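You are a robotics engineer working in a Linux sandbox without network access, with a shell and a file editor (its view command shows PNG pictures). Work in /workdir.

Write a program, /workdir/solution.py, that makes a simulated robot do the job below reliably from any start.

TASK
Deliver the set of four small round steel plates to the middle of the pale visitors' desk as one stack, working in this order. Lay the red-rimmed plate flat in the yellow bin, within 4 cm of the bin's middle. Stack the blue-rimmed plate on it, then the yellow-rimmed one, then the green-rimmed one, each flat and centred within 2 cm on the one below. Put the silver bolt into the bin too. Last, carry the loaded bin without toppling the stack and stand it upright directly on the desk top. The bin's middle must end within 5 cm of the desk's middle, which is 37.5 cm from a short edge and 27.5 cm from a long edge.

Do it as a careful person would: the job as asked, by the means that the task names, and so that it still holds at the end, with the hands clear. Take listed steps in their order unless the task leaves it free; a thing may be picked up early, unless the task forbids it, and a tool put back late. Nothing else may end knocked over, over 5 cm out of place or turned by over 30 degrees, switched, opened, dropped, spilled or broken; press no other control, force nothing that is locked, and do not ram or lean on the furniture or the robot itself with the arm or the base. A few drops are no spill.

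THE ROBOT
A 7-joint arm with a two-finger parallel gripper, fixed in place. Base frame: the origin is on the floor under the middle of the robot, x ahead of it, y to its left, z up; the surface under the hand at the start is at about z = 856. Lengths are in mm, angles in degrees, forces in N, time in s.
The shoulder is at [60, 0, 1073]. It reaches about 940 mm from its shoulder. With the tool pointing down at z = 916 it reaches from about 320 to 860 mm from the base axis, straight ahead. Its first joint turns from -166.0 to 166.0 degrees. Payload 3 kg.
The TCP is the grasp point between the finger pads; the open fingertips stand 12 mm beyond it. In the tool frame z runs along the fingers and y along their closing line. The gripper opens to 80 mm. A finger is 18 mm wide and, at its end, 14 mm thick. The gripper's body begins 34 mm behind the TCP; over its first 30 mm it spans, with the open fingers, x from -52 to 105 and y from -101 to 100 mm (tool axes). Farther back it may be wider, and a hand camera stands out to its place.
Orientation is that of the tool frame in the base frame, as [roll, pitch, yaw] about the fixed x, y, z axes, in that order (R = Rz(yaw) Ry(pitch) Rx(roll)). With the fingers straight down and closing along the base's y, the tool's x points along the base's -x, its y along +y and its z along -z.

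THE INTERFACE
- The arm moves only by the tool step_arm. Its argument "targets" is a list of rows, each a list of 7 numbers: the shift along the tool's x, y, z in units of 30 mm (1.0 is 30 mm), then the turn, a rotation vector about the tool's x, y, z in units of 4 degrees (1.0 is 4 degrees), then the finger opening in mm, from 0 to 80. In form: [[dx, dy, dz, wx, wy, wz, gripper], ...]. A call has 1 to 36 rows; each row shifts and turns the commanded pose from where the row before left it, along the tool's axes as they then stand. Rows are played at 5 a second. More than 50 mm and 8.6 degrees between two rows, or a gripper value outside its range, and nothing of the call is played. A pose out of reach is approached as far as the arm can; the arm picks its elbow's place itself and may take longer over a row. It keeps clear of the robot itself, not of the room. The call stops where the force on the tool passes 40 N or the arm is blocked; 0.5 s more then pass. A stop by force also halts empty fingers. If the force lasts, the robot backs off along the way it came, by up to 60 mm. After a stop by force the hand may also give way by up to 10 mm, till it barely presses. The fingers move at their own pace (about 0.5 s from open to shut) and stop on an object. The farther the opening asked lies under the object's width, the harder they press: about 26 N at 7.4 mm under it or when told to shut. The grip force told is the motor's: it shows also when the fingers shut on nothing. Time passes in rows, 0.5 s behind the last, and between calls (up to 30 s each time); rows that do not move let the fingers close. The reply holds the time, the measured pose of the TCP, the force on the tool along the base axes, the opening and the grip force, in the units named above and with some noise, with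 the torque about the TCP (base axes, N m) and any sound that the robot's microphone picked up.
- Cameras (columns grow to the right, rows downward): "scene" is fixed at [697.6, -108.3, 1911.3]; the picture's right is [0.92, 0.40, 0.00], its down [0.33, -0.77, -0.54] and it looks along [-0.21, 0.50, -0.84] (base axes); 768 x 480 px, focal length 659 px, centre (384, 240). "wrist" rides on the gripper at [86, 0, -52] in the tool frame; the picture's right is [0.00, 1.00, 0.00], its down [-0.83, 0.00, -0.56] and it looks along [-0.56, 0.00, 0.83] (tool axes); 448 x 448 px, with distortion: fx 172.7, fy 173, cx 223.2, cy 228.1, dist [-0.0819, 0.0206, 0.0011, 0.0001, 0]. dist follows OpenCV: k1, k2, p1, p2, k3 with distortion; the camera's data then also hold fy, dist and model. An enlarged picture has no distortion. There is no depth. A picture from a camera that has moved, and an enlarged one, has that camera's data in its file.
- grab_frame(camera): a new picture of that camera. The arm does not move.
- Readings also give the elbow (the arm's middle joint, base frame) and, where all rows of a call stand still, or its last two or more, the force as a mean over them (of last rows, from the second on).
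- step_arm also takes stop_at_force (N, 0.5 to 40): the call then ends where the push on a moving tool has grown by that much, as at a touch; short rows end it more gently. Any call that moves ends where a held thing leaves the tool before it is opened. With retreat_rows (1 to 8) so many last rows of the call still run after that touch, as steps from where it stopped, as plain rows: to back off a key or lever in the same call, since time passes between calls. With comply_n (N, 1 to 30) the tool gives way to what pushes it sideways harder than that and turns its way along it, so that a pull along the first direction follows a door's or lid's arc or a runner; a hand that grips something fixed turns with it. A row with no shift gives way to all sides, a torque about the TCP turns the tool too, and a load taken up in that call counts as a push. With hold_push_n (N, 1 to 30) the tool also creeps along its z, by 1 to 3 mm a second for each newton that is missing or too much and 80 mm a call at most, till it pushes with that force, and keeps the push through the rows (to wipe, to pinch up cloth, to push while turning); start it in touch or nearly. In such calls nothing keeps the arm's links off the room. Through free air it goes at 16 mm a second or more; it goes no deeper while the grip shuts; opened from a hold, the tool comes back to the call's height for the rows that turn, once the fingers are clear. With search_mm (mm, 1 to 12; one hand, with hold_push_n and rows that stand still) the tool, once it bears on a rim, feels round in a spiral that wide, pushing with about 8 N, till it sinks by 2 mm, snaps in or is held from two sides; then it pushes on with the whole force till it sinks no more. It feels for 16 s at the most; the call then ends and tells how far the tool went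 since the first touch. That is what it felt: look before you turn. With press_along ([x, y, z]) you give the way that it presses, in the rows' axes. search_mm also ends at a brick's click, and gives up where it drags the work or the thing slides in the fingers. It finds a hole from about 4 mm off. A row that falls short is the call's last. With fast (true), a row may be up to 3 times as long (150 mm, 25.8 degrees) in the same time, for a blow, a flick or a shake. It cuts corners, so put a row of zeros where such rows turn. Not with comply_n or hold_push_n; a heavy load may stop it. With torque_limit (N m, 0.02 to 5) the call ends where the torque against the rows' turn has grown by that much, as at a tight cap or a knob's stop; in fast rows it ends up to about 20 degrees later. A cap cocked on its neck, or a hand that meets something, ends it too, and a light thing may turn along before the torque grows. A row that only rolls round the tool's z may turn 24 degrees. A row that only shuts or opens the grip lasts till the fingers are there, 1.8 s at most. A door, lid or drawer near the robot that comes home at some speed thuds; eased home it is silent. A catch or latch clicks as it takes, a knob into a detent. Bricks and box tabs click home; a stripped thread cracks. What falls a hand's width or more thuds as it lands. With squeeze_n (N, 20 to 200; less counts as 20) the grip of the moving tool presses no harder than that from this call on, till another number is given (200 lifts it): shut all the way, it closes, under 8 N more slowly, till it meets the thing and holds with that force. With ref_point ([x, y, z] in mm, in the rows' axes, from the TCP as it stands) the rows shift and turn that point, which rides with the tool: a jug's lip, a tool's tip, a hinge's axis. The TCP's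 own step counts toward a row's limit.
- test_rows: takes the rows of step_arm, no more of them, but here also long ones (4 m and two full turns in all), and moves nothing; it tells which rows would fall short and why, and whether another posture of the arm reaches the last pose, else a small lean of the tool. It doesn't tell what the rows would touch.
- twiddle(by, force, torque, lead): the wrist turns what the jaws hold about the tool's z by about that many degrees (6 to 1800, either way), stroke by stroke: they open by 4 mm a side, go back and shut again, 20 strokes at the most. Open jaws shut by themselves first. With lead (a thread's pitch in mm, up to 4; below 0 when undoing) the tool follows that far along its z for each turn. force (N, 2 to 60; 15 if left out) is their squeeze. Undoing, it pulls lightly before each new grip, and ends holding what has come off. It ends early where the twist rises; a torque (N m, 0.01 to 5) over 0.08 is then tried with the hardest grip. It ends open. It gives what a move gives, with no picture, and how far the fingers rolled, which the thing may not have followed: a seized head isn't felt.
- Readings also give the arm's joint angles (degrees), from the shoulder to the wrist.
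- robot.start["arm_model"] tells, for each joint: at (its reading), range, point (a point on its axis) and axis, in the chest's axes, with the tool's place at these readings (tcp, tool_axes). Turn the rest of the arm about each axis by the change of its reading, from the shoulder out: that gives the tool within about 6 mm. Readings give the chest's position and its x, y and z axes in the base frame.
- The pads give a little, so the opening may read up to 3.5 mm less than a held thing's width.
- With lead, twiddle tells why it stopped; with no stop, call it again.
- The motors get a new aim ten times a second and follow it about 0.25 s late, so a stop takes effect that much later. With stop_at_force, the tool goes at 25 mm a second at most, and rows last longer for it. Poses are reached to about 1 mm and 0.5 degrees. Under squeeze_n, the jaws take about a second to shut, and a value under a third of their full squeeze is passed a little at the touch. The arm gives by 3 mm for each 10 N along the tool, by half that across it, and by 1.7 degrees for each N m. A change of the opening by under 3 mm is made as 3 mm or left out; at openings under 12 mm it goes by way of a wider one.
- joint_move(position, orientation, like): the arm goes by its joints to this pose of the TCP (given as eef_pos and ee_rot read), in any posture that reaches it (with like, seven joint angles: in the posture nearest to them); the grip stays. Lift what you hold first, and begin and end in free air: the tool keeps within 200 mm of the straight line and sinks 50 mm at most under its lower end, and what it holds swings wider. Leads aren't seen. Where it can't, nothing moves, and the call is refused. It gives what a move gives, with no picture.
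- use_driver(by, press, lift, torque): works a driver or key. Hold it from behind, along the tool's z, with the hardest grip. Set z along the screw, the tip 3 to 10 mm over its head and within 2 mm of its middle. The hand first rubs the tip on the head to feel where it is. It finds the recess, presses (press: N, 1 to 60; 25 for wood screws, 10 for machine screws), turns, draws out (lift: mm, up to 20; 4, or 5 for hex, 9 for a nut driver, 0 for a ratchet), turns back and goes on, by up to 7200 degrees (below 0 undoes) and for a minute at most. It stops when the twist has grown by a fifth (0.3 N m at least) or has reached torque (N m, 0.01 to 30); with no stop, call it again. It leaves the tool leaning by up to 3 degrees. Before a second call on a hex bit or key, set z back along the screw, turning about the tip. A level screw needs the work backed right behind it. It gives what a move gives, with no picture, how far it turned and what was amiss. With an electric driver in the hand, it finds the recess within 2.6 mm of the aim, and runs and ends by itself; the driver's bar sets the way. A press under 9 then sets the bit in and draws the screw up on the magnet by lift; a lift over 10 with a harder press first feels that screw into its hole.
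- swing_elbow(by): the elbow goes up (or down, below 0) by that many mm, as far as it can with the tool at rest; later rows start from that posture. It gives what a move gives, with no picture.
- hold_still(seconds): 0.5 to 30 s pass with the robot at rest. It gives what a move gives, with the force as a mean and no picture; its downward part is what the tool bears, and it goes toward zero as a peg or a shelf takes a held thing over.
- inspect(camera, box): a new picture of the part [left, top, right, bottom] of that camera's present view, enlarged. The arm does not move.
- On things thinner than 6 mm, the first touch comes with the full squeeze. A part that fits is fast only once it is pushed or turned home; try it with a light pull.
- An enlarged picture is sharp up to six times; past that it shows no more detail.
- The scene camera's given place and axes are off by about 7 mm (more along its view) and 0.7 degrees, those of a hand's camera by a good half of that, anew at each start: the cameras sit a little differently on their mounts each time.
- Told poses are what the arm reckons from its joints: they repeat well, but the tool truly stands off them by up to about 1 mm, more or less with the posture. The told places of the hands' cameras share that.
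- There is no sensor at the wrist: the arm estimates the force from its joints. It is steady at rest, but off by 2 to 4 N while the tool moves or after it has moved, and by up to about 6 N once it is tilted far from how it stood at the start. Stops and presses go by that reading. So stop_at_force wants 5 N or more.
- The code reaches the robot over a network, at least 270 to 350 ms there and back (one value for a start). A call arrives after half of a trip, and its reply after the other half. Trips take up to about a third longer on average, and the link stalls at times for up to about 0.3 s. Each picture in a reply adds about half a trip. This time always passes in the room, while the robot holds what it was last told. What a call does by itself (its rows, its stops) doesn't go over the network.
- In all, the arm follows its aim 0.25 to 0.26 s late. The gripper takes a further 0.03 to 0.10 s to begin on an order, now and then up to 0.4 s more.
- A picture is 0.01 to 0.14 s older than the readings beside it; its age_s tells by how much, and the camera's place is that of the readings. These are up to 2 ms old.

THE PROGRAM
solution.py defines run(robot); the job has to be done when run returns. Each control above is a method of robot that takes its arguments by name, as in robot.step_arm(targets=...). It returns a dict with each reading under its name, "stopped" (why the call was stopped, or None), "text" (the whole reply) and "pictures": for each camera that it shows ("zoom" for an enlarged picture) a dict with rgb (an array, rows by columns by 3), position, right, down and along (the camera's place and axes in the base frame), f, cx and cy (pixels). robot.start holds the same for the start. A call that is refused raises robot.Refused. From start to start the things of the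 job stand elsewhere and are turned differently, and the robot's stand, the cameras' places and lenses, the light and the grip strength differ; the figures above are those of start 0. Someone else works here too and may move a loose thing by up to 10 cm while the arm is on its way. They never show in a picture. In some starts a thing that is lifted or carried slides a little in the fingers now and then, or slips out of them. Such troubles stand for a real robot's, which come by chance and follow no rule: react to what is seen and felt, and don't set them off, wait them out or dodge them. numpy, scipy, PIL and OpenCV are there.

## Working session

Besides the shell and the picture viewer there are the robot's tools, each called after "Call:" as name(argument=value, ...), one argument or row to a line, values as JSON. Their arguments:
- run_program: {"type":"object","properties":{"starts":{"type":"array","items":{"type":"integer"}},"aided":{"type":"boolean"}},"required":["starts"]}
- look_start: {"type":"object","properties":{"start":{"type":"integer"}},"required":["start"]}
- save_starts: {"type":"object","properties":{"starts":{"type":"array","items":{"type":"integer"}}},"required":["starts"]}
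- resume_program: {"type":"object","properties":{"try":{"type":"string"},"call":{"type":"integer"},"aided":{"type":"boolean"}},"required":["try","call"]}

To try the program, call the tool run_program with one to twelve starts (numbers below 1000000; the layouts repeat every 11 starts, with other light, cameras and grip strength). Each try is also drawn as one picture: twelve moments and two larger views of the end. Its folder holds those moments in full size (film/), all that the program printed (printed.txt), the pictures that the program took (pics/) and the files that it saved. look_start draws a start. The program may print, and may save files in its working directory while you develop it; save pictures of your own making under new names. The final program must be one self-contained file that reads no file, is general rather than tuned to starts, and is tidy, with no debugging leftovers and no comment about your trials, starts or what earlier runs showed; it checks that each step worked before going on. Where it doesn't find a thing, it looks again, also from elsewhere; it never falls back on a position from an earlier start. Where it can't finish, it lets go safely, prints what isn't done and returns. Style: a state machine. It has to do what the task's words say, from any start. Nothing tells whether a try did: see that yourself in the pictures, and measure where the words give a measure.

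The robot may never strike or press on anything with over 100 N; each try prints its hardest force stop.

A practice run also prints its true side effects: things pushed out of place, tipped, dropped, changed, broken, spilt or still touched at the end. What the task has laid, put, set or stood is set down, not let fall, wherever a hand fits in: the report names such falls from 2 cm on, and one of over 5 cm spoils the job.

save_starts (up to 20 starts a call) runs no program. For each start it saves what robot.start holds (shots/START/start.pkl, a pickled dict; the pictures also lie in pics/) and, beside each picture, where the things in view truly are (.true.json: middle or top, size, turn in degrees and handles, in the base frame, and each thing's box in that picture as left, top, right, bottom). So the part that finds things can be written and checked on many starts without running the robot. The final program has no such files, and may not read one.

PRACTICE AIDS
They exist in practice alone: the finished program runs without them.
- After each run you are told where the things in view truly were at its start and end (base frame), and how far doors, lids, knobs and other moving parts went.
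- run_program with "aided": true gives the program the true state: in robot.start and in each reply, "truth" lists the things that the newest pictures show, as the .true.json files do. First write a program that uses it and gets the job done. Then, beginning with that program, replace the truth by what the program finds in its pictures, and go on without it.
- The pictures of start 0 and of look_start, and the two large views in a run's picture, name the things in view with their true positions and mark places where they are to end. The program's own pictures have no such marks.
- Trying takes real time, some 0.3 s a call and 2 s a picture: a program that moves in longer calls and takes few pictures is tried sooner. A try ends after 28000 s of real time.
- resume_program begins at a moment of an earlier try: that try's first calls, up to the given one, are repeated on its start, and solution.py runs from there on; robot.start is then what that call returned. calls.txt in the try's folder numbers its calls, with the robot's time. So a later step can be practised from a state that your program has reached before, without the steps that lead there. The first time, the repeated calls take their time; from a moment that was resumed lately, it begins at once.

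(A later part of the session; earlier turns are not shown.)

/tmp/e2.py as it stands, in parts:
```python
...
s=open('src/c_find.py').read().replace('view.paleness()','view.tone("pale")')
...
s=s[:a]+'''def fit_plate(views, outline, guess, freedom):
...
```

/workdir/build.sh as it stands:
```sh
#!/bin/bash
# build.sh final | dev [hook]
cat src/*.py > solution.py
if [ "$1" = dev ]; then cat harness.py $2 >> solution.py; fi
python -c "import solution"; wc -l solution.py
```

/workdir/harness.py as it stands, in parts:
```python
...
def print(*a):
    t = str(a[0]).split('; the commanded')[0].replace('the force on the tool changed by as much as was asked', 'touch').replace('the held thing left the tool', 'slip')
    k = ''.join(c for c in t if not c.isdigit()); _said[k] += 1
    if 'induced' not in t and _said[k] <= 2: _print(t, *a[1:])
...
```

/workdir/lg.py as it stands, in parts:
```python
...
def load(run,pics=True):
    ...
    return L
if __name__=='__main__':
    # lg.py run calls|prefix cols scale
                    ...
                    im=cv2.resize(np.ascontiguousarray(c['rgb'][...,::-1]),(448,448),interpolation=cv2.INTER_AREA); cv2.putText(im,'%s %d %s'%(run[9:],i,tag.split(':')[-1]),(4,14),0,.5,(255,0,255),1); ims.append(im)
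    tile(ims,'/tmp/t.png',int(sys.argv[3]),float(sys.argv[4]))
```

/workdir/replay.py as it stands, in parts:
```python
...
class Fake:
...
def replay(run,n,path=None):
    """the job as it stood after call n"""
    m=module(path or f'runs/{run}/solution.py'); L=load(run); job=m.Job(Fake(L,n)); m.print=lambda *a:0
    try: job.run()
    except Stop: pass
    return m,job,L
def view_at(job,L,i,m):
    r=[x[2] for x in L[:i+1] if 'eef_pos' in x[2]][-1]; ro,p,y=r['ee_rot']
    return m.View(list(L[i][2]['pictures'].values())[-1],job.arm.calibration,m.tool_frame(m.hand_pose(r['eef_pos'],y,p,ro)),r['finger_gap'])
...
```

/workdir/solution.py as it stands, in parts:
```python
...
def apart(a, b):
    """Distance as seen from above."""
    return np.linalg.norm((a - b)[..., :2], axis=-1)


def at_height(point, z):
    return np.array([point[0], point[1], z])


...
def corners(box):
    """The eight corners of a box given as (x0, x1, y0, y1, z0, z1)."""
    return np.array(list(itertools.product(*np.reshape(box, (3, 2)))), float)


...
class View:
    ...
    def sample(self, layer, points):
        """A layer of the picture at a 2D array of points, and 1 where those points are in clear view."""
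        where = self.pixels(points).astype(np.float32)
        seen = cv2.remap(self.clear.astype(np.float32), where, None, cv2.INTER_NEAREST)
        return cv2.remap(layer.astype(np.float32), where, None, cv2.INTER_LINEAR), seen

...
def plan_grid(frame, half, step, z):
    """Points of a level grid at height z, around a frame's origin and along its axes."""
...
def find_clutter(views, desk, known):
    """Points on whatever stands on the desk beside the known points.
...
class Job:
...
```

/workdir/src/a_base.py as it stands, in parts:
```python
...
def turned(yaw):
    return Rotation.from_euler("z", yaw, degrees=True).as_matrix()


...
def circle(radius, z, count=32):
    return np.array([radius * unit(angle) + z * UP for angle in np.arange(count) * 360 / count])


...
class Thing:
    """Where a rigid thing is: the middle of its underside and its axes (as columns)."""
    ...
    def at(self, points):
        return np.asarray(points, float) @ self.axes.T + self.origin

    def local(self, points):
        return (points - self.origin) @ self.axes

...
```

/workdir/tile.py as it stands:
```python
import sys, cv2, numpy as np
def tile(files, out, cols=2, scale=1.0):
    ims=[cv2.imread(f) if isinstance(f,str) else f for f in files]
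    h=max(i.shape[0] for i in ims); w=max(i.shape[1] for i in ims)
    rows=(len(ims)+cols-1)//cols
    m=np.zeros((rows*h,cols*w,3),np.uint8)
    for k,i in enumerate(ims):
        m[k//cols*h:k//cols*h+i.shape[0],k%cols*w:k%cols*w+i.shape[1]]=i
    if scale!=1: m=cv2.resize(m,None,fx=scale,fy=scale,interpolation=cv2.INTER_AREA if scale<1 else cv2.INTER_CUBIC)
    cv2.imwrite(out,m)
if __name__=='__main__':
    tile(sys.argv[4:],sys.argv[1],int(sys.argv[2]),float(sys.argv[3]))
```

Call:
run_program(
  starts=[32,33,34,35,36,37,38,39,40,41,42,43],
  aided=true,
)

```text
start 32: the program ran to its end; ended at 241 s after 134 calls; force stops 0; side effects: none; picture: runs/031_start32/film.png
truly, at the start (base frame, mm): stop disc middle [356.0, 632.0, 862.0], turned 59.0 degrees; mill bin top [672.0, 337.0, 879.0], turned -45.0 degrees; stop disc middle [479.0, 391.0, 862.0], turned -97.0 degrees; stop disc middle [407.0, 175.0, 862.0], turned 128.0 degrees; stop disc middle [509.0, 198.0, 862.0], turned -51.0 degrees; bolt middle [417.0, 525.0, 865.0], turned 79.0 degrees; worn end mill bin middle [672.0, 337.0, 910.0], turned -45.0 degrees; visitor counter top [501.0, 484.0, 856.0], turned -64.0 degrees
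truly, at the end (base frame, mm): stop disc middle [477.0, 481.0, 866.0], turned 22.0 degrees; mill bin top [504.0, 485.0, 860.0], turned -45.0 degrees; stop disc middle [479.0, 481.0, 878.0], turned -98.0 degrees; stop disc middle [479.0, 480.0, 890.0], turned 128.0 degrees; stop disc middle [480.0, 480.0, 902.0], turned -22.0 degrees; bolt middle [488.0, 425.0, 869.0], turned 134.0 degrees; worn end mill bin middle [504.0, 485.0, 891.0], turned -45.0 degrees; visitor counter top [501.0, 484.0, 856.0], turned -64.0 degrees; potted plant middle [245.0, 600.0, 933.0], turned -45.0 degrees; bench scale middle [659.0, 324.0, 865.0], turned -45.0 degrees; leaflet box middle [540.0, 745.0, 886.0], turned -64.0 degrees; bench scale tare button middle [637.0, 224.0, 875.0], slid to -0.0 (shut 0.0, open 2.0); bowl of dried flowers middle [289.0, 737.0, 911.0], turned -45.0 degrees
truly, parts that move: bench scale tare button slides from 0 (shut) to 2 (open) mm: 0.2 at the start, -0 to 2 on the way, -0 at the end
Done: the loaded bin stands at the desk's middle.
238 s _red _blu _yel _gre _bol

start 33: the program ran to its end; ended at 230 s after 127 calls; force stops 0; side effects: none; picture: runs/031_start33/film.png
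truly, at the start (base frame, mm): stop disc middle [349.0, 530.0, 862.0], turned -151.0 degrees; mill bin top [709.0, 371.0, 879.0], turned -45.0 degrees; stop disc middle [515.0, 582.0, 862.0], turned -4.0 degrees; stop disc middle [413.0, 246.0, 862.0], turned -5.0 degrees; stop disc middle [496.0, 282.0, 862.0], turned 147.0 degrees; bolt middle [431.0, 438.0, 865.0], turned 142.0 degrees; worn end mill bin middle [709.0, 371.0, 910.0], turned -45.0 degrees; visitor counter top [537.0, 519.0, 856.0], turned -64.0 degrees; potted plant middle [282.0, 633.0, 933.0], turned -45.0 degrees
truly, at the end (base frame, mm): stop disc middle [512.0, 517.0, 866.0], turned 39.0 degrees; mill bin top [539.0, 522.0, 860.0], turned -45.0 degrees; stop disc middle [510.0, 516.0, 878.0], turned -6.0 degrees; stop disc middle [510.0, 515.0, 890.0], turned -5.0 degrees; stop disc middle [509.0, 515.0, 902.0], turned 123.0 degrees; bolt middle [519.0, 457.0, 869.0], turned 134.0 degrees; worn end mill bin middle [539.0, 522.0, 891.0], turned -45.0 degrees; visitor counter top [537.0, 519.0, 856.0], turned -64.0 degrees; potted plant middle [282.0, 633.0, 933.0], turned -45.0 degrees; bench scale middle [696.0, 358.0, 865.0], turned -45.0 degrees; leaflet box middle [575.0, 780.0, 886.0], turned -64.0 degrees; bench scale tare button middle [674.0, 258.0, 875.0], slid to -0.0 (shut 0.0, open 2.0); bowl of dried flowers middle [325.0, 771.0, 911.0], turned -45.0 degrees
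truly, parts that move: bench scale tare button slides from 0 (shut) to 2 (open) mm: 0.2 at the start, -0 to 2 on the way, -0 at the end
Done: the loaded bin stands at the desk's middle.
226 s _red _blu _yel _gre _bol

start 34: the program ran to its end; ended at 424 s after 226 calls; force stops 0; side effects: none; picture: runs/031_start34/film.png
truly, at the start (base frame, mm): stop disc middle [292.0, 520.0, 862.0], turned 52.0 degrees; mill bin top [668.0, 340.0, 879.0], turned -45.0 degrees; stop disc middle [553.0, 414.0, 862.0], turned 119.0 degrees; stop disc middle [371.0, 226.0, 862.0], turned -158.0 degrees; stop disc middle [453.0, 97.0, 862.0], turned 23.0 degrees; bolt middle [693.0, 614.0, 865.0], turned -90.0 degrees; worn end mill bin middle [669.0, 340.0, 910.0], turned -45.0 degrees; visitor counter top [501.0, 484.0, 856.0], turned -64.0 degrees; bench scale tare button middle [633.0, 228.0, 875.0], slid to 0.2 (shut 0.0, open 2.0); bench scale middle [655.0, 327.0, 865.0], turned -45.0 degrees
truly, at the end (base frame, mm): stop disc middle [478.0, 480.0, 866.0], turned -88.0 degrees; mill bin top [505.0, 484.0, 860.0], turned -45.0 degrees; stop disc middle [478.0, 480.0, 878.0], turned 119.0 degrees; stop disc middle [478.0, 481.0, 890.0], turned -158.0 degrees; stop disc middle [478.0, 481.0, 902.0], turned 22.0 degrees; bolt middle [490.0, 421.0, 869.0], turned 134.0 degrees; worn end mill bin middle [505.0, 484.0, 891.0], turned -45.0 degrees; visitor counter top [501.0, 484.0, 856.0], turned -64.0 degrees; potted plant middle [241.0, 605.0, 933.0], turned -43.0 degrees; bench scale middle [655.0, 327.0, 865.0], turned -45.0 degrees; bench scale tare button middle [633.0, 228.0, 875.0], slid to -0.0 (shut 0.0, open 2.0); leaflet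 box middle [540.0, 745.0, 886.0], turned -64.0 degrees; bowl of dried flowers middle [285.0, 740.0, 911.0], turned -45.0 degrees
truly, parts that move: bench scale tare button slides from 0 (shut) to 2 (open) mm: 0.2 at the start, -0 to 2 on the way, -0 at the end
Done: the loaded bin stands at the desk's middle.
421 s ?bol ?bol _red _blu _yel _gre _bol _bol

start 35: the program ran to its end; ended at 241 s after 137 calls; force stops 0; side effects: none; picture: runs/031_start35/film.png
truly, at the start (base frame, mm): stop disc middle [584.0, 437.0, 862.0], turned -76.0 degrees; mill bin top [723.0, 285.0, 879.0], turned -45.0 degrees; stop disc middle [501.0, 320.0, 862.0], turned -58.0 degrees; stop disc middle [436.0, 175.0, 862.0], turned -40.0 degrees; stop disc middle [402.0, 262.0, 862.0], turned 9.0 degrees; bolt middle [658.0, 529.0, 865.0], turned 106.0 degrees; worn end mill bin middle [724.0, 285.0, 910.0], turned -45.0 degrees; visitor counter top [501.0, 484.0, 856.0], turned -64.0 degrees; potted plant middle [296.0, 548.0, 933.0], turned -45.0 degrees
truly, at the end (base frame, mm): stop disc middle [478.0, 484.0, 866.0], turned -72.0 degrees; mill bin top [504.0, 487.0, 860.0], turned -50.0 degrees; stop disc middle [478.0, 483.0, 878.0], turned -63.0 degrees; stop disc middle [477.0, 483.0, 890.0], turned -45.0 degrees; stop disc middle [476.0, 484.0, 902.0], turned 4.0 degrees; bolt middle [482.0, 426.0, 869.0], turned 129.0 degrees; worn end mill bin middle [504.0, 487.0, 891.0], turned -50.0 degrees; visitor counter top [501.0, 484.0, 856.0], turned -64.0 degrees; potted plant middle [296.0, 548.0, 933.0], turned -45.0 degrees; bowl of dried flowers middle [340.0, 685.0, 911.0], turned -45.0 degrees; leaflet box middle [540.0, 745.0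, 886.0], turned -64.0 degrees; bench scale middle [711.0, 272.0, 865.0], turned -45.0 degrees
truly, parts that move: bench scale tare button slides from 0 (shut) to 2 (open) mm: 0.2 at the start, -0 to 2 on the way, -0 at the end
Done: the loaded bin stands at the desk's middle.
238 s _red _blu _yel _gre _bol _bol

start 36: the program ran to its end; ended at 247 s after 145 calls; force stops 0; side effects: none; picture: runs/031_start36/film.png
truly, at the start (base frame, mm): stop disc middle [391.0, 353.0, 862.0], turned -22.0 degrees; mill bin top [750.0, 329.0, 879.0], turned -45.0 degrees; stop disc middle [482.0, 589.0, 862.0], turned 117.0 degrees; stop disc middle [499.0, 419.0, 862.0], turned -17.0 degrees; stop disc middle [464.0, 173.0, 862.0], turned -36.0 degrees; bolt middle [605.0, 419.0, 865.0], turned -131.0 degrees; worn end mill bin middle [751.0, 329.0, 910.0], turned -45.0 degrees; visitor counter top [537.0, 519.0, 856.0], turned -64.0 degrees
truly, at the end (base frame, mm): stop disc middle [514.0, 519.0, 866.0], turned -27.0 degrees; mill bin top [542.0, 520.0, 860.0], turned -50.0 degrees; stop disc middle [514.0, 520.0, 878.0], turned 109.0 degrees; stop disc middle [514.0, 522.0, 890.0], turned -26.0 degrees; stop disc middle [515.0, 522.0, 902.0], turned -41.0 degrees; bolt middle [520.0, 460.0, 869.0], turned -51.0 degrees; worn end mill bin middle [542.0, 520.0, 891.0], turned -50.0 degrees; visitor counter top [537.0, 519.0, 856.0], turned -64.0 degrees; potted plant middle [323.0, 592.0, 933.0], turned -45.0 degrees; bowl of dried flowers middle [367.0, 729.0, 911.0], turned -45.0 degrees; leaflet box middle [575.0, 780.0, 886.0], turned -64.0 degrees; bench scale middle [737.0, 316.0, 865.0], turned -45.0 degrees; bench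 scale tare button middle [716.0, 216.0, 875.0], slid to -0.0 (shut 0.0, open 2.0)
truly, parts that move: bench scale tare button slides from 0 (shut) to 2 (open) mm: 0.2 at the start, -0 to 2 on the way, -0 at the end
Done: the loaded bin stands at the desk's middle.
244 s _red _blu _yel _gre _bol _bol

start 37: the program ran to its end; ended at 349 s after 199 calls; force stops 0; side effects: none; picture: runs/031_start37/film.png
truly, at the start (base frame, mm): stop disc middle [535.0, 456.0, 862.0], turned -110.0 degrees; mill bin top [669.0, 294.0, 879.0], turned -45.0 degrees; stop disc middle [470.0, 333.0, 862.0], turned 100.0 degrees; stop disc middle [351.0, 348.0, 862.0], turned 3.0 degrees; stop disc middle [470.0, 172.0, 862.0], turned -94.0 degrees; bolt middle [684.0, 489.0, 865.0], turned 77.0 degrees; worn end mill bin middle [669.0, 295.0, 910.0], turned -45.0 degrees; visitor counter top [501.0, 484.0, 856.0], turned -64.0 degrees; bench scale tare button middle [634.0, 182.0, 875.0], slid to 0.2 (shut 0.0, open 2.0)
truly, at the end (base frame, mm): stop disc middle [477.0, 480.0, 866.0], turned -112.0 degrees; mill bin top [505.0, 485.0, 860.0], turned -45.0 degrees; stop disc middle [477.0, 480.0, 878.0], turned 100.0 degrees; stop disc middle [477.0, 481.0, 890.0], turned -4.0 degrees; stop disc middle [477.0, 481.0, 902.0], turned -94.0 degrees; bolt middle [488.0, 424.0, 869.0], turned 133.0 degrees; worn end mill bin middle [505.0, 485.0, 891.0], turned -45.0 degrees; visitor counter top [501.0, 484.0, 856.0], turned -64.0 degrees; potted plant middle [242.0, 556.0, 933.0], turned -45.0 degrees; bowl of dried flowers middle [286.0, 694.0, 911.0], turned -45.0 degrees; bench scale middle [656.0, 281.0, 865.0], turned -45.0 degrees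; leaflet box middle [540.0, 745.0, 886.0], turned -64.0 degrees; bench scale tare button middle [634.0, 182.0, 875.0], slid to -0.0 (shut 0.0, open 2.0)
truly, parts that move: bench scale tare button slides from 0 (shut) to 2 (open) mm: 0.2 at the start, -0 to 2 on the way, -0 at the end
carry (yellow): stopped in row 6: slip
set_down (bolt): stopped in row 6: slip
Done: the loaded bin stands at the desk's middle.
345 s _red _blu ?yel _yel _gre _bol ?bol _bol

start 38: the program ran to its end; ended at 226 s after 128 calls; force stops 0; side effects: none; picture: runs/031_start38/film.png
truly, at the start (base frame, mm): stop disc middle [404.0, 520.0, 862.0], turned -50.0 degrees; mill bin top [669.0, 269.0, 879.0], turned -45.0 degrees; stop disc middle [427.0, 340.0, 862.0], turned -24.0 degrees; stop disc middle [470.0, 196.0, 862.0], turned 34.0 degrees; stop disc middle [447.0, 30.0, 862.0], turned 128.0 degrees; bolt middle [561.0, 545.0, 865.0], turned -177.0 degrees; worn end mill bin middle [669.0, 269.0, 910.0], turned -45.0 degrees; visitor counter top [501.0, 413.0, 856.0], turned -64.0 degrees
truly, at the end (base frame, mm): stop disc middle [477.0, 411.0, 866.0], turned -61.0 degrees; stop disc middle [478.0, 411.0, 878.0], turned -24.0 degrees; stop disc middle [479.0, 411.0, 890.0], turned 14.0 degrees; stop disc middle [479.0, 412.0, 902.0], turned 128.0 degrees; bolt middle [485.0, 356.0, 869.0], turned 133.0 degrees; worn end mill bin middle [503.0, 416.0, 891.0], turned -46.0 degrees; potted plant middle [242.0, 531.0, 933.0], turned -45.0 degrees; bench scale middle [656.0, 256.0, 865.0], turned -45.0 degrees; bench scale tare button middle [634.0, 157.0, 875.0], slid to -0.0 (shut 0.0, open 2.0); leaflet box middle [540.0, 674.0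, 886.0], turned -64.0 degrees; bowl of dried flowers middle [285.0, 669.0, 911.0], turned -45.0 degrees
truly, parts that move: bench scale tare button slides from 0 (shut) to 2 (open) mm: 0.2 at the start, -0 to 2 on the way, -0 at the end
Done: the loaded bin stands at the desk's middle.
223 s _red _blu _yel _gre _bol

start 39: the program ran to its end; ended at 358 s after 190 calls; force stops 0; side effects: none; picture: runs/031_start39/film.png
truly, at the start (base frame, mm): stop disc middle [270.0, 317.0, 862.0], turned -131.0 degrees; mill bin top [631.0, 256.0, 879.0], turned -45.0 degrees; stop disc middle [404.0, 612.0, 862.0], turned -63.0 degrees; stop disc middle [423.0, 91.0, 862.0], turned -69.0 degrees; stop disc middle [387.0, 289.0, 862.0], turned -44.0 degrees; bolt middle [692.0, 531.0, 865.0], turned -115.0 degrees; worn end mill bin middle [631.0, 257.0, 910.0], turned -45.0 degrees; visitor counter top [466.0, 448.0, 856.0], turned -64.0 degrees; bench scale tare button middle [596.0, 144.0, 875.0], slid to 0.2 (shut 0.0, open 2.0)
truly, at the end (base frame, mm): stop disc middle [444.0, 444.0, 866.0], turned -141.0 degrees; mill bin top [471.0, 450.0, 860.0], turned -45.0 degrees; stop disc middle [443.0, 444.0, 878.0], turned -123.0 degrees; stop disc middle [443.0, 443.0, 890.0], turned -68.0 degrees; stop disc middle [443.0, 444.0, 902.0], turned -44.0 degrees; bolt middle [458.0, 384.0, 869.0], turned -46.0 degrees; worn end mill bin middle [471.0, 450.0, 891.0], turned -45.0 degrees; potted plant middle [204.0, 518.0, 933.0], turned -45.0 degrees; bench scale middle [618.0, 243.0, 865.0], turned -45.0 degrees; bowl of dried flowers middle [248.0, 656.0, 911.0], turned -45.0 degrees; leaflet box middle [504.0, 709.0, 886.0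], turned -64.0 degrees
truly, parts that move: bench scale tare button slides from 0 (shut) to 2 (open) mm: 0.2 at the start, -0 to 2 on the way, -0 at the end
grip (bolt): the fingers are 0 mm apart
Done: the loaded bin stands at the desk's middle.
354 s _red _blu _yel _gre ?bol _bol _bol

start 40: the program ran to its end; ended at 230 s after 127 calls; force stops 0; side effects: none; picture: runs/031_start40/film.png
truly, at the start (base frame, mm): stop disc middle [411.0, 418.0, 862.0], turned 141.0 degrees; mill bin top [659.0, 284.0, 879.0], turned -45.0 degrees; stop disc middle [501.0, 534.0, 862.0], turned 56.0 degrees; stop disc middle [414.0, 266.0, 862.0], turned 27.0 degrees; stop disc middle [484.0, 181.0, 862.0], turned -127.0 degrees; bolt middle [484.0, 403.0, 865.0], turned -141.0 degrees; worn end mill bin middle [659.0, 285.0, 910.0], turned -45.0 degrees; visitor counter top [501.0, 484.0, 856.0], turned -64.0 degrees; bench scale tare button middle [624.0, 172.0, 875.0], slid to 0.2 (shut 0.0, open 2.0); bench scale middle [646.0, 272.0, 865.0], turned -45.0 degrees
truly, at the end (base frame, mm): stop disc middle [479.0, 482.0, 866.0], turned 142.0 degrees; mill bin top [505.0, 487.0, 860.0], turned -45.0 degrees; stop disc middle [479.0, 482.0, 878.0], turned 56.0 degrees; stop disc middle [480.0, 481.0, 890.0], turned 23.0 degrees; stop disc middle [479.0, 482.0, 902.0], turned -177.0 degrees; bolt middle [487.0, 427.0, 869.0], turned 134.0 degrees; worn end mill bin middle [505.0, 487.0, 891.0], turned -45.0 degrees; visitor counter top [501.0, 484.0, 856.0], turned -64.0 degrees; potted plant middle [233.0, 547.0, 933.0], turned -45.0 degrees; bowl of dried flowers middle [276.0, 684.0, 911.0], turned -45.0 degrees; bench scale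 middle [646.0, 272.0, 865.0], turned -45.0 degrees; leaflet box middle [540.0, 745.0, 886.0], turned -64.0 degrees; bench scale tare button middle [624.0, 172.0, 875.0], slid to -0.0 (shut 0.0, open 2.0)
truly, parts that move: bench scale tare button slides from 0 (shut) to 2 (open) mm: 0.2 at the start, -0 to 2 on the way, -0 at the end
Done: the loaded bin stands at the desk's middle.
226 s _red _blu _yel _gre _bol

start 41: the program ran to its end; ended at 437 s after 259 calls; force stops 0; side effects: none; picture: runs/031_start41/film.png
truly, at the start (base frame, mm): stop disc middle [515.0, 320.0, 862.0], turned -85.0 degrees; mill bin top [756.0, 253.0, 879.0], turned -45.0 degrees; stop disc middle [612.0, 561.0, 862.0], turned -145.0 degrees; stop disc middle [401.0, 248.0, 862.0], turned -24.0 degrees; stop disc middle [581.0, 172.0, 862.0], turned -78.0 degrees; bolt middle [707.0, 567.0, 865.0], turned 153.0 degrees; worn end mill bin middle [756.0, 253.0, 910.0], turned -45.0 degrees; visitor counter top [537.0, 448.0, 856.0], turned -64.0 degrees; potted plant middle [329.0, 515.0, 933.0], turned -45.0 degrees; bowl of dried flowers middle [373.0, 653.0, 911.0], turned -45.0 degrees
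truly, at the end (base frame, mm): stop disc middle [510.0, 448.0, 866.0], turned -92.0 degrees; mill bin top [539.0, 449.0, 860.0], turned -50.0 degrees; stop disc middle [509.0, 449.0, 878.0], turned -147.0 degrees; stop disc middle [508.0, 449.0, 890.0], turned -28.0 degrees; stop disc middle [507.0, 448.0, 902.0], turned -118.0 degrees; bolt middle [516.0, 389.0, 869.0], turned 129.0 degrees; worn end mill bin middle [539.0, 449.0, 891.0], turned -50.0 degrees; visitor counter top [537.0, 448.0, 856.0], turned -64.0 degrees; potted plant middle [329.0, 515.0, 933.0], turned -45.0 degrees; bowl of dried flowers middle [373.0, 653.0, 911.0], turned -45.0 degrees; leaflet box middle [575.0, 709.0, 886.0], turned -64.0 degrees; bench scale middle [743.0, 240.0, 865.0], turned -45.0 degrees; bench scale tare button middle [721.0, 140.0, 875.0], slid to -0.0 (shut 0.0, open 2.0)
truly, parts that move: bench scale tare button slides from 0 (shut) to 2 (open) mm: 0.2 at the start, 0 to 2 on the way, -0 at the end
carry (blue): stopped in row 6: slip
carry (yellow): stopped in row 8: slip
carry (yellow): stopped in row 6: slip
Done: the loaded bin stands at the desk's middle.
434 s _red ?blu _blu ?yel ?yel _yel _gre _bol _bol

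start 42: the program ran to its end; ended at 216 s after 118 calls; force stops 0; side effects: none; picture: runs/031_start42/film.png
truly, at the start (base frame, mm): stop disc middle [582.0, 564.0, 862.0], turned -107.0 degrees; mill bin top [728.0, 352.0, 879.0], turned -45.0 degrees; stop disc middle [435.0, 518.0, 862.0], turned 132.0 degrees; stop disc middle [420.0, 222.0, 862.0], turned -63.0 degrees; stop disc middle [396.0, 338.0, 862.0], turned 72.0 degrees; bolt middle [514.0, 616.0, 865.0], turned 105.0 degrees; worn end mill bin middle [728.0, 352.0, 910.0], turned -45.0 degrees; visitor counter top [501.0, 554.0, 856.0], turned -64.0 degrees; potted plant middle [301.0, 614.0, 933.0], turned -45.0 degrees
truly, at the end (base frame, mm): stop disc middle [701.0, 348.0, 884.0], turned -114.0 degrees; mill bin top [727.0, 352.0, 878.0], turned -45.0 degrees; stop disc middle [700.0, 350.0, 896.0], turned 103.0 degrees; stop disc middle [700.0, 351.0, 908.0], turned -67.0 degrees; stop disc middle [701.0, 352.0, 920.0], turned 67.0 degrees; bolt middle [713.0, 289.0, 887.0], turned 133.0 degrees; worn end mill bin middle [727.0, 352.0, 909.0], turned -45.0 degrees; visitor counter top [501.0, 554.0, 856.0], turned -64.0 degrees; bench scale middle [715.0, 339.0, 865.0], turned -45.0 degrees; bench scale tare button middle [693.0, 239.0, 873.0], slid to 2.0 (shut 0.0, open 2.0); potted plant middle [301.0, 614.0, 933.0], turned -45.0 degrees
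truly, parts that move: bench scale tare button slides from 0 (shut) to 2 (open) mm: 0.2 at the start, 0.2 to 2 on the way, 2 at the end
Not done: the bin doesn't stand at the desk's middle
216 s _red _blu _yel _gre _bol give_upbin

start 43: the program ran to its end; ended at 250 s after 139 calls; force stops 0; side effects: none; picture: runs/031_start43/film.png
truly, at the start (base frame, mm): stop disc middle [356.0, 632.0, 862.0], turned 59.0 degrees; mill bin top [672.0, 337.0, 879.0], turned -45.0 degrees; stop disc middle [479.0, 391.0, 862.0], turned -97.0 degrees; stop disc middle [407.0, 175.0, 862.0], turned 128.0 degrees; stop disc middle [509.0, 198.0, 862.0], turned -51.0 degrees; bolt middle [417.0, 525.0, 865.0], turned 79.0 degrees; worn end mill bin middle [672.0, 337.0, 910.0], turned -45.0 degrees; visitor counter top [501.0, 484.0, 856.0], turned -64.0 degrees
truly, at the end (base frame, mm): stop disc middle [478.0, 481.0, 866.0], turned 59.0 degrees; mill bin top [506.0, 485.0, 860.0], turned -45.0 degrees; stop disc middle [478.0, 481.0, 878.0], turned -97.0 degrees; stop disc middle [479.0, 481.0, 890.0], turned 128.0 degrees; stop disc middle [478.0, 482.0, 902.0], turned -21.0 degrees; bolt middle [490.0, 423.0, 869.0], turned 134.0 degrees; worn end mill bin middle [506.0, 485.0, 891.0], turned -45.0 degrees; visitor counter top [501.0, 484.0, 856.0], turned -64.0 degrees; potted plant middle [245.0, 600.0, 933.0], turned -45.0 degrees; bench scale middle [659.0, 324.0, 865.0], turned -45.0 degrees; bench scale tare button middle [637.0, 224.0, 875.0], slid to -0.0 (shut 0.0, open 2.0); leaflet box middle [540.0, 745.0, 886.0], turned -64.0 degrees; bowl of dried flowers middle [289.0, 737.0, 911.0], turned -45.0 degrees
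truly, parts that move: bench scale tare button slides from 0 (shut) to 2 (open) mm: 0.2 at the start, -0 to 2 on the way, -0 at the end
Done: the loaded bin stands at the desk's middle.
247 s _red _red _blu _yel _gre _bol
```

```bash
cd /workdir; cat replay.py; tail -5 runs/031_start42/notes.txt; head -40 runs/031_start34/notes.txt | cut -c1-170; grep -n -A8 "approach bolt" runs/031_start39/notes.txt | head -30 | cut -c1-170
```

```text
import sys,numpy as np,cv2,importlib.util
from lg import load
from tile import tile
np.set_printoptions(suppress=True,linewidth=200,precision=1)
class Stop(BaseException): pass
def module(path):
    src=open(path).read().split('# ======== development only')[0]
    import types; m=types.ModuleType('m'); sys.modules['m']=m; exec(compile(src,path,'exec'),m.__dict__); return m
class Fake:
    class Refused(Exception): pass
    def __init__(s,L,n): s.L=L; s.i=0; s.n=n; s.start=L[0][2]
    def __getattr__(s,name):
        def call(**kw):
            if s.i>=s.n or s.i+1>=len(s.L): raise Stop
            s.i+=1; assert s.L[s.i][0].startswith(name+':'),(s.i,name,s.L[s.i][0]); return s.L[s.i][2]
        return call
def replay(run,n,path=None):
    """the job as it stood after call n"""
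    m=module(path or f'runs/{run}/solution.py'); L=load(run); job=m.Job(Fake(L,n)); m.print=lambda *a:0
    try: job.run()
    except Stop: pass
    return m,job,L
def view_at(job,L,i,m):
    r=[x[2] for x in L[:i+1] if 'eef_pos' in x[2]][-1]; ro,p,y=r['ee_rot']
    return m.View(list(L[i][2]['pictures'].values())[-1],job.arm.calibration,m.tool_frame(m.hand_pose(r['eef_pos'],y,p,ro)),r['finger_gap'])
def truth(L,i,name): return [t for t in L[i][2]['truth'] if t['name']==name]
 197.9 call 109 decide bolt pose [675, 324, 1056, 180, 0, 225] gap 80.0
 197.9 call 109 grip_bin bin pose [675, 324, 1056, 180, 0, 225] gap 80.0
    fit_bin (1, ([725.2, 353.4, 875.0], 45, 0.0), 743)
 210.7 call 115 carry_bin bin pose [664, 394, 930, 180, 0, 225] gap 3.2
 210.7 call 115 give_up bin pose [664, 394, 930, 180, 0, 225] gap 3.2   0.0 call 0 find_desk desk pose [508, 131, 1160, 180, 0, 180] gap 79.9
   0.0 call 0 survey desk pose [508, 131, 1160, 180, 0, 180] gap 79.9
    best_fit ('red', 4, ([296.0, 521.4, 856.0], 0, 0.0), 132.0)
    best_fit ('blue', 4, ([551.7, 414.5, 856.0], 0, 0.0), 122.0)
    best_fit ('yellow', 4, ([372.6, 229.5, 856.0], 0, 0.0), 110.0)
    best_fit ('green', 4, ([455.0, 102.1, 856.0], 0, 0.0), 152.0)
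    fit_bin (4, ([672.0, 336.4, 867.3], 45, 5.2), 1348)
    fit_bin (4, ([688.1, 338.8, 869.2], 132, 4.0), 514)
    fit_bin (4, ([672.5, 340.5, 869.7], -135, 2.9), 1060)
    fit_bin (4, ([676.9, 341.2, 873.9], -47, 18.5), 342)
    bolt_guesses [[496.0, 759.0, 856.0], [510.0, 730.0, 856.0], [524.0, 701.0, 856.0], [553.0, 693.0, 856.0]]
    fit_bolt None
    fit_bolt None
    fit_bolt None
    fit_bolt None
    fit_bolt None
    fit_bolt None
    fit_bolt None
    fit_bolt None
    bolt_guesses [[649.0, 439.0, 879.0], [511.0, 700.0, 879.0], [493.0, 736.0, 879.0], [626.0, 414.0, 879.0]]
    bolt_guesses [[494.0, 739.0, 875.0], [512.0, 703.0, 875.0], [646.0, 435.0, 875.0], [321.0, 735.0, 875.0]]
  64.9 call 32 inspect desk pose [524, 607, 1056, 180, 0, 355] gap 79.9
    fit_bin (2, ([670.8, 341.3, 871.8], 45, 1.5), 991)
  78.1 call 38 decide desk pose [620, 307, 1056, 180, 0, 225] gap 79.9
  78.1 call 38 search bolt pose [620, 307, 1056, 180, 0, 225] gap 79.9
    bolt_guesses [[496.0, 759.0, 856.0], [523.0, 703.0, 856.0], [511.0, 734.0, 856.0], [551.0, 692.0, 856.0]]
    fit_bolt None
    fit_bolt None
    fit_bolt None
    fit_bolt None
    fit_bolt None
    fit_bolt None
    fit_bolt None
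    fit_bolt None
    bolt_guesses [[492.0, 733.0, 879.0], [318.0, 720.0, 879.0], [453.0, 118.0, 879.0], [509.0, 699.0, 879.0]]
    bolt_guesses [[492.0, 738.0, 875.0], [510.0, 702.0, 875.0], [319.0, 729.0, 875.0], [373.0, 226.0, 875.0]]
 139.3 call 70 search bolt pose [523, 607, 1056, 180, 0, 355] gap 79.9
    bolt_guesses [[492.0, 766.0, 856.0], [508.0, 735.0, 856.0], [523.0, 703.0, 856.0], [694.0, 617.0, 856.0]]
    fit_bolt None
    fit_bolt None
58: 190.2 call 104 approach bolt pose [581, 225, 1056, 180, 0, 226] gap 80.0
59-    fit_bolt ([695.5, 530.0, 856.0], 66, 0.0)
60- 199.8 call 108 grip bolt pose [696, 530, 893, 180, 15, 243] gap 51.8
61-  TROUBLE the fingers are 0 mm apart at [696, 530, 874, 180, 15, 243]
62- 203.2 call 110 recover bolt pose [696, 530, 874, 180, 15, 243] gap 0.0
63- 207.0 call 112 search bolt pose [688, 524, 1056, 180, 15, 243] gap 12.2
64-    bolt_guesses [[519.0, 655.0, 856.0], [545.0, 670.0, 856.0], [625.0, 576.0, 856.0], [490.0, 646.0, 856.0]]
65-    fit_bolt None
66-    fit_bolt None
--
77: 259.1 call 142 approach bolt pose [583, 224, 1057, 180, 0, 225] gap 80.0
78-    fit_bolt ([622.9, 578.1, 856.0], 51, 0.0)
79- 268.3 call 146 grip bolt pose [623, 580, 893, 180, 15, 231] gap 51.8
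80- 271.9 call 148 carry bolt pose [623, 578, 873, 180, 15, 231] gap 8.3
81- 274.4 call 149 set_down bolt pose [596, 540, 897, 180, 15, 231] gap 8.3
82- 278.1 call 151 decide bolt pose [596, 539, 873, 180, 15, 231] gap 16.3
83: 278.1 call 151 approach bolt pose [596, 539, 873, 180, 15, 231] gap 16.3
84-    fit_bolt ([596.9, 536.9, 856.0], 51, 0.0)
85- 286.4 call 156 grip bolt pose [598, 537, 891, 180, 0, 231] gap 51.8
86- 290.1 call 158 carry bolt pose [596, 537, 872, 180, 0, 231] gap 8.3
87- 298.9 call 159 set_down bolt pose [618, 189, 919, 180, 0, 315] gap 8.3
88- 302.5 call 161 inspect bolt pose [618, 191, 894, 180, 0, 315] gap 16.3
89-    fit_bin (2, ([633.4, 254.1, 871.6], 45, 1.3), 857)
90-    best_fit ('green', 2, ([604.5, 248.0, 913.6], 0, 1.8), 150.0)
91-    best_fit ('yellow', 2, ([604.2, 248.0, 903.0], 0, 0.0), 24.0)
```

```bash
cd /workdir && cat > /tmp/c.py <<'E'
import sys; sys.path.insert(0,'/workdir')
from replay import *
import matplotlib; matplotlib.use('Agg'); import matplotlib.pyplot as plt
E
python -c "import matplotlib" 2>&1; cat > /tmp/c.py <<'E'
import sys; sys.path.insert(0,'/workdir')
from replay import *
def plan(job,m,L,extra=()):
    im=np.full((700,900,3),255,np.uint8); px=lambda p:(int(450+p[1]),int(350+p[0]))
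    P=job.desk.local(job.clutter); 
    for p in P[np.argsort(P[:,2])]: cv2.circle(im,px(p),3,cv2.applyColorMap(np.uint8([[min(255,p[2]*1.5)]]),cv2.COLORMAP_JET)[0,0].tolist(),-1)
    for p in job.desk.local(job.tray.at(m.BIN_POINTS)): cv2.circle(im,px(p),1,(0,160,160),-1)
    cv2.rectangle(im,px((-275,-375)),px((275,375)),0); cv2.circle(im,px((0,0)),4,0)
    T={(t['name'],t.get('turn',0) if 0 else round(t['centre'][0]/30)):t for _,_,r in L[:8] for t in r.get('truth',[]) if 'centre' in t}
    for t in T.values():
        p=job.desk.local(np.array(t['centre'],float)); s=t.get('size',[10,10,10])
        R=m.Thing(np.array(t['centre'],float),m.turned(t.get('yaw',0)))
        cv2.polylines(im,[np.array([px(job.desk.local(R.at([a*s[0]/2,b*s[1]/2,0]))) for a,b in((1,1),(1,-1),(-1,-1),(-1,1))])],True,(255,0,255))
        cv2.putText(im,t['name'][:8],px(p),0,.4,0)
    return im
if __name__=='__main__':
    ims=[]
    for run in sys.argv[1:]:
        L=load(run,False); n=[i for i,x in enumerate(L) if 'inspect' in x[0].split(':')[-1]][0]
        m,job,L=replay(run,n); ims.append(plan(job,m,L))
    tile(ims,'/tmp/t.png',2,0.8)
E
python /tmp/c.py 031_start42 031_start34
```

```text
Traceback (most recent call last):
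  File "<string>", line 1, in <module>
    import matplotlib
ModuleNotFoundError: No module named 'matplotlib'
```

View /tmp/t.png

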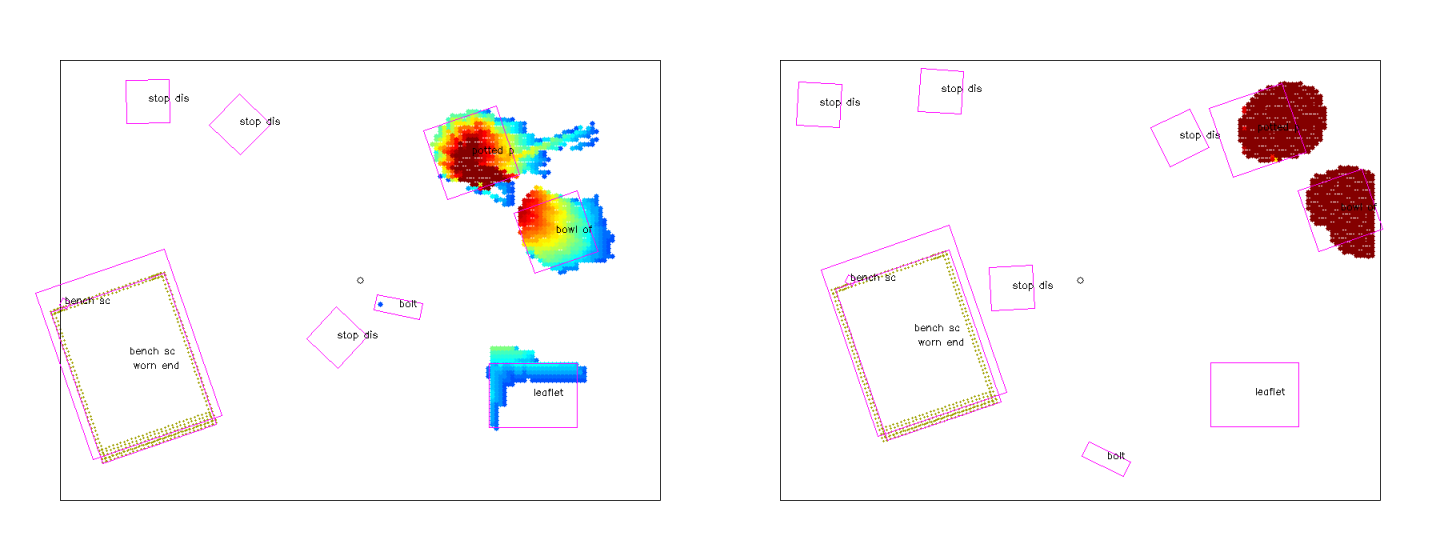

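```bash
cd /workdir && python lg.py 031_start34,031_start42 grab_frame:survey_desk 4 0.85; python - <<'E'
import cv2
im=cv2.imread('/tmp/t.png'); print(im.shape)
E
python lg.py 031_start34 1-9 4 0.9; cp /tmp/t.png /tmp/t2.png; sed -n 1,14p runs/031_start34/calls.txt | cut -c1-100
```

```text
(1904, 1523, 3)
1 2.8 s step_arm
2 3.1 s grab_frame
3 6.8 s step_arm
4 7.3 s grab_frame
5 10.2 s step_arm
6 10.6 s grab_frame
7 17.6 s step_arm
8 17.9 s grab_frame
9 26.1 s step_arm
10 26.5 s grab_frame
11 27.0 s inspect
12 31.5 s step_arm
13 31.9 s grab_frame
14 32.4 s inspect
```

View /tmp/t2.png

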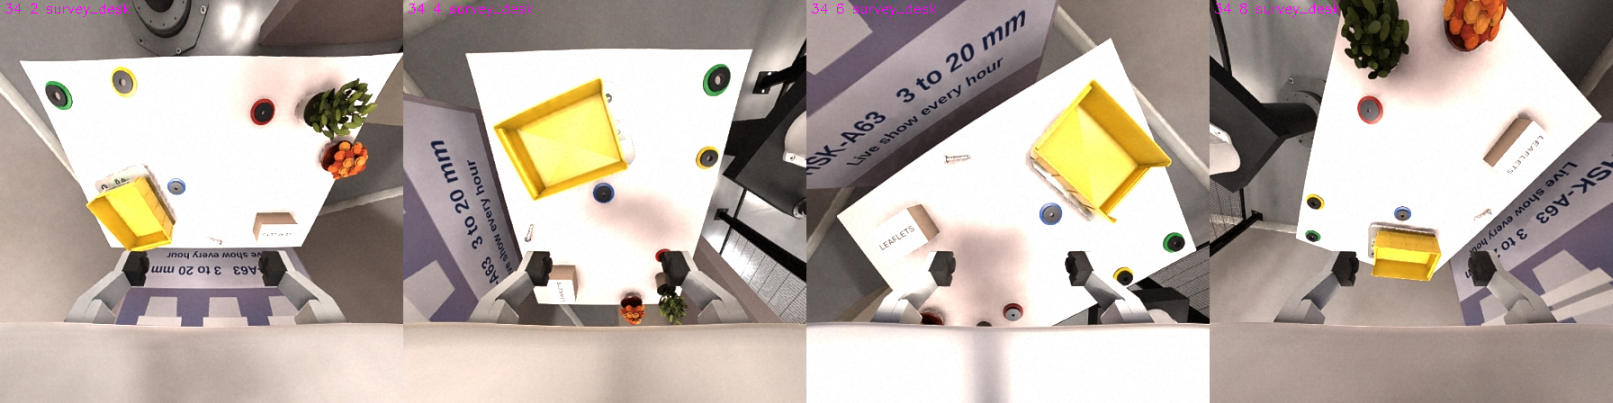

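```bash
cd /workdir && cat > /tmp/cache.py <<'E'
import sys,glob,pickle,os; sys.path.insert(0,'/workdir')
from replay import *
os.makedirs('/tmp/sv',exist_ok=True)
for d in sorted(glob.glob('runs/013_*')+glob.glob('runs/029_*')+glob.glob('runs/03*_*')):
    run=d[5:]; out='/tmp/sv/%s.pkl'%run.split('start')[1]
    if os.path.exists(out) or not os.path.exists(d+'/log.pkl'): continue
    L=load(run,False); idx=[i for i,x in enumerate(L) if x[0]=='grab_frame:survey_desk'][:4]
    import lg
    F=sorted(glob.glob(f'runs/{run}/pics/*.png'),key=lambda f:(int(f.split('/')[-1].split('_')[0]),f))
    L=L[:idx[-1]+1]
    for tag,kw,r in L:
        for k,c in sorted(r.get('pictures',{}).items()): c['rgb']=cv2.imread(F.pop(0))[...,::-1].copy()
    pickle.dump(L,open(out,'wb'))
E
python /tmp/cache.py; ls /tmp/sv | wc -l; python - <<'E'
import pickle
L=pickle.load(open('/tmp/sv/34.pkl','rb'))
for t in L[2][2]['truth']:
    if t['name'] in('potted plant','bowl of dried flowers','leaflet box'): print(t)
E
ls runs | sed 's/_start.*//' | uniq -c | tr '\n' ' '
```

```text
32
{'name': 'potted plant', 'centre': [241.0, 603.0, 933.0], 'size': [96.0, 91.0, 155.0], 'yaw': -45.0, 'tilt': 0, 'foot_top_z': [856.0, 1011.0]}
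{'name': 'bowl of dried flowers', 'centre': [285.0, 740.0, 911.0], 'size': [84.0, 80.0, 110.0], 'yaw': -45.0, 'tilt': 0, 'foot_top_z': [856.0, 966.0]}
      1 002       1 003       1 004       1 005       1 006       1 007       3 008       2 009      12 010       1 011      10 012      12 013       1 014       1 015       1 016       1 017       5 018       5 019       1 020       1 021       1 022       1 023       1 024       1 025       1 026       1 027       1 028       6 029       6 030      12 031 
```

```bash
cd /workdir && cat > /tmp/prep.py <<'E'
import sys,glob,pickle,os; sys.path.insert(0,'/workdir')
from replay import *
import solution as m
os.makedirs('/tmp/sv2',exist_ok=True)
for f in sorted(glob.glob('/tmp/sv/*.pkl'),key=lambda f:int(f[8:-4])):
    if os.path.exists(f.replace('/sv/','/sv2/')): continue
    L=pickle.load(open(f,'rb')); job=m.Job(Fake(L,len(L))); got={}
    def grab(views,desk,known): got.update(views=views,desk=desk,known=known); raise Stop
    keep=m.find_clutter; m.find_clutter=grab
    try: job.run()
    except Stop: pass
    m.find_clutter=keep
    for v in got['views']: v.borders={}
    got['truth']={t['name']:t for _,_,r in L for t in r.get('truth',[])}; got['things']=job.things; got['tray']=job.tray
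    pickle.dump(got,open(f.replace('/sv/','/sv2/'),'wb'))
E
./build.sh final; python /tmp/prep.py; cat > /tmp/ev.py <<'E'
import sys,glob,pickle,os; sys.path.insert(0,'/workdir')
import numpy as np, cv2, solution as m
from tile import tile
ims=[]; rows=[]
for f in sorted(glob.glob('/tmp/sv2/*.pkl'),key=lambda f:int(f[9:-4])):
    g=pickle.load(open(f,'rb')); P=m.find_clutter(g['views'],g['desk'],g['known']); T=g['truth']; out=[]; far=np.full(len(P),1e9)
    im=np.full((300,400,3),255,np.uint8); px=lambda p:(int(200+p[1]/2),int(150+p[0]/2)); Q=g['desk'].local(P)
    for p in Q[np.argsort(Q[:,2])]: cv2.circle(im,px(p),1,cv2.applyColorMap(np.uint8([[min(255,p[2]*1.5)]]),cv2.COLORMAP_JET)[0,0].tolist(),-1)
    for name in ('potted plant','bowl of dried flowers','leaflet box'):
        if name not in T: out.append(-1); continue
        t=T[name]; o=m.Thing(m.at_height(np.array(t['centre']),856),m.turned(t['yaw'])); s=t['size']
        S={'p':np.vstack([m.circle(43,110,16),m.circle(15,145,6)]),'b':np.vstack([m.circle(38,80,16),m.circle(10,105,6)]),'l':m.corners((-s[0]/2,s[0]/2,-s[1]/2,s[1]/2,58,58))}[name[0]]
        S=o.at(S); out.append(max(np.linalg.norm(np.c_[(P-p)[:,:2],np.maximum(0,p[2]-P[:,2])],axis=1).min(initial=999) for p in S))
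        far=np.minimum(far,m.apart(P,o.origin)-(65 if name[0]=='l' else 45))
        for p in g['desk'].local(S): cv2.circle(im,px(p),1,(0,0,0),-1)
    clip=np.mean([np.mean(np.prod(v.sample(v.rgb.min(2)>245,m.plan_grid(g['desk'],m.DESK_HALF-20,10,856)),0)) for v in g['views']])
    rows.append(out); print('%s:%.2f %d/%d/%d far %d n%d'%(f[9:-4],clip,*out,far.max(),(far>45).sum()),end=' | ')
    cv2.putText(im,f[9:-4],(4,20),0,.7,0); ims.append(im)
print(np.mean(rows,0).round(1)); tile(ims,'/tmp/t.png',7,0.6)
E
python /tmp/ev.py
```

```text
1387 solution.py
1:0.00 5/3/62 far 68 n634 | [ 5.8  3.  62.8]Traceback (most recent call last):
  File "/tmp/prep.py", line 10, in <module>
    try: job.run()
         ~~~~~~~^^
  File "/workdir/solution.py", line 870, in run
    state = getattr(self, state.value)()
  File "/workdir/solution.py", line 1091, in survey
    views = self.look_over_desk(self.visits[State.SURVEY, self.name])
  File "/workdir/solution.py", line 951, in look_over_desk
    self.arm.travel(hand_pose(place, self.desk.yaw + yaw, pitch))
    ~~~~~~~~~~~~~~~^^^^^^^^^^^^^^^^^^^^^^^^^^^^^^^^^^^^^^^^^^^^^^
  File "/workdir/solution.py", line 717, in travel
    self.centre_elbow()
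    ~~~~~~~~~~~~~~~~~^^
  File "/workdir/solution.py", line 724, in centre_elbow
    self.reading = self.robot.joint_move(position=self.reading["eef_pos"], orientation=self.reading["ee_rot"],
                   ~~~~~~~~~~~~~~~~~~~~~^^^^^^^^^^^^^^^^^^^^^^^^^^^^^^^^^^^^^^^^^^^^^^^^^^^^^^^^^^^^^^^^^^^^^^
                                         like=like)
                                         ^^^^^^^^^^
  File "/workdir/replay.py", line 15, in call
    s.i+=1; assert s.L[s.i][0].startswith(name+':'),(s.i,name,s.L[s.i][0]); return s.L[s.i][2]
                   ~~~~~~~~~~~~~~~~~~~~~~^^^^^^^^^^
AssertionError: (6, 'joint_move', 'grab_frame:survey_desk')
```

View /tmp/t.png

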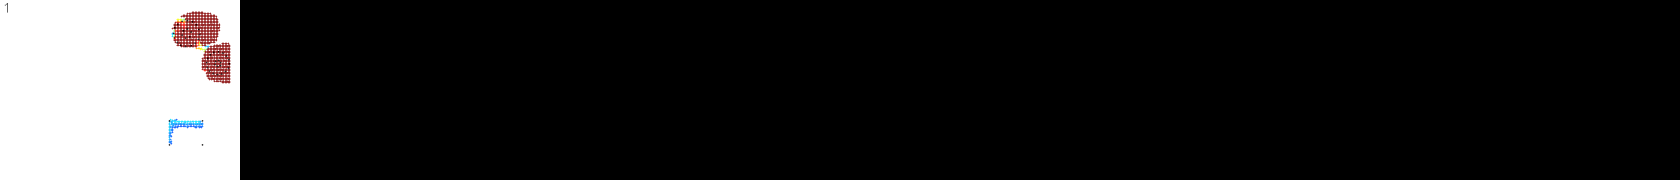

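```bash
cd /workdir && python - <<'E'
s=open('/tmp/prep.py').read()
s=s.replace("    keep=m.find_clutter","    job.look_over_desk=lambda a:[view_at(job,L,i,m) for i,x in enumerate(L) if x[0]=='grab_frame:survey_desk']\n    keep=m.find_clutter")
open('/tmp/prep.py','w').write(s)
s=open('/tmp/ev.py').read()
s=s.replace("m.corners((-s[0]/2,s[0]/2,-s[1]/2,s[1]/2,58,58))","np.array([[-s[0]/2,-s[1]/2,58],[s[0]/2,-s[1]/2,58],[-s[0]/2,s[1]/2,58],[s[0]/2,s[1]/2,58]])")
s=s.replace("S=o.at(S); out","S=o.at(S)\n        if name[0]=='l': S=S[np.argsort(m.apart(S,g['desk'].origin))[:3]]\n        out")
open('/tmp/ev.py','w').write(s)
E
python /tmp/prep.py; python /tmp/ev.py
```

```text
Still running in the background as job /tmp/bash_jobs.1000/8a9807bee02a (pid 7115).
```

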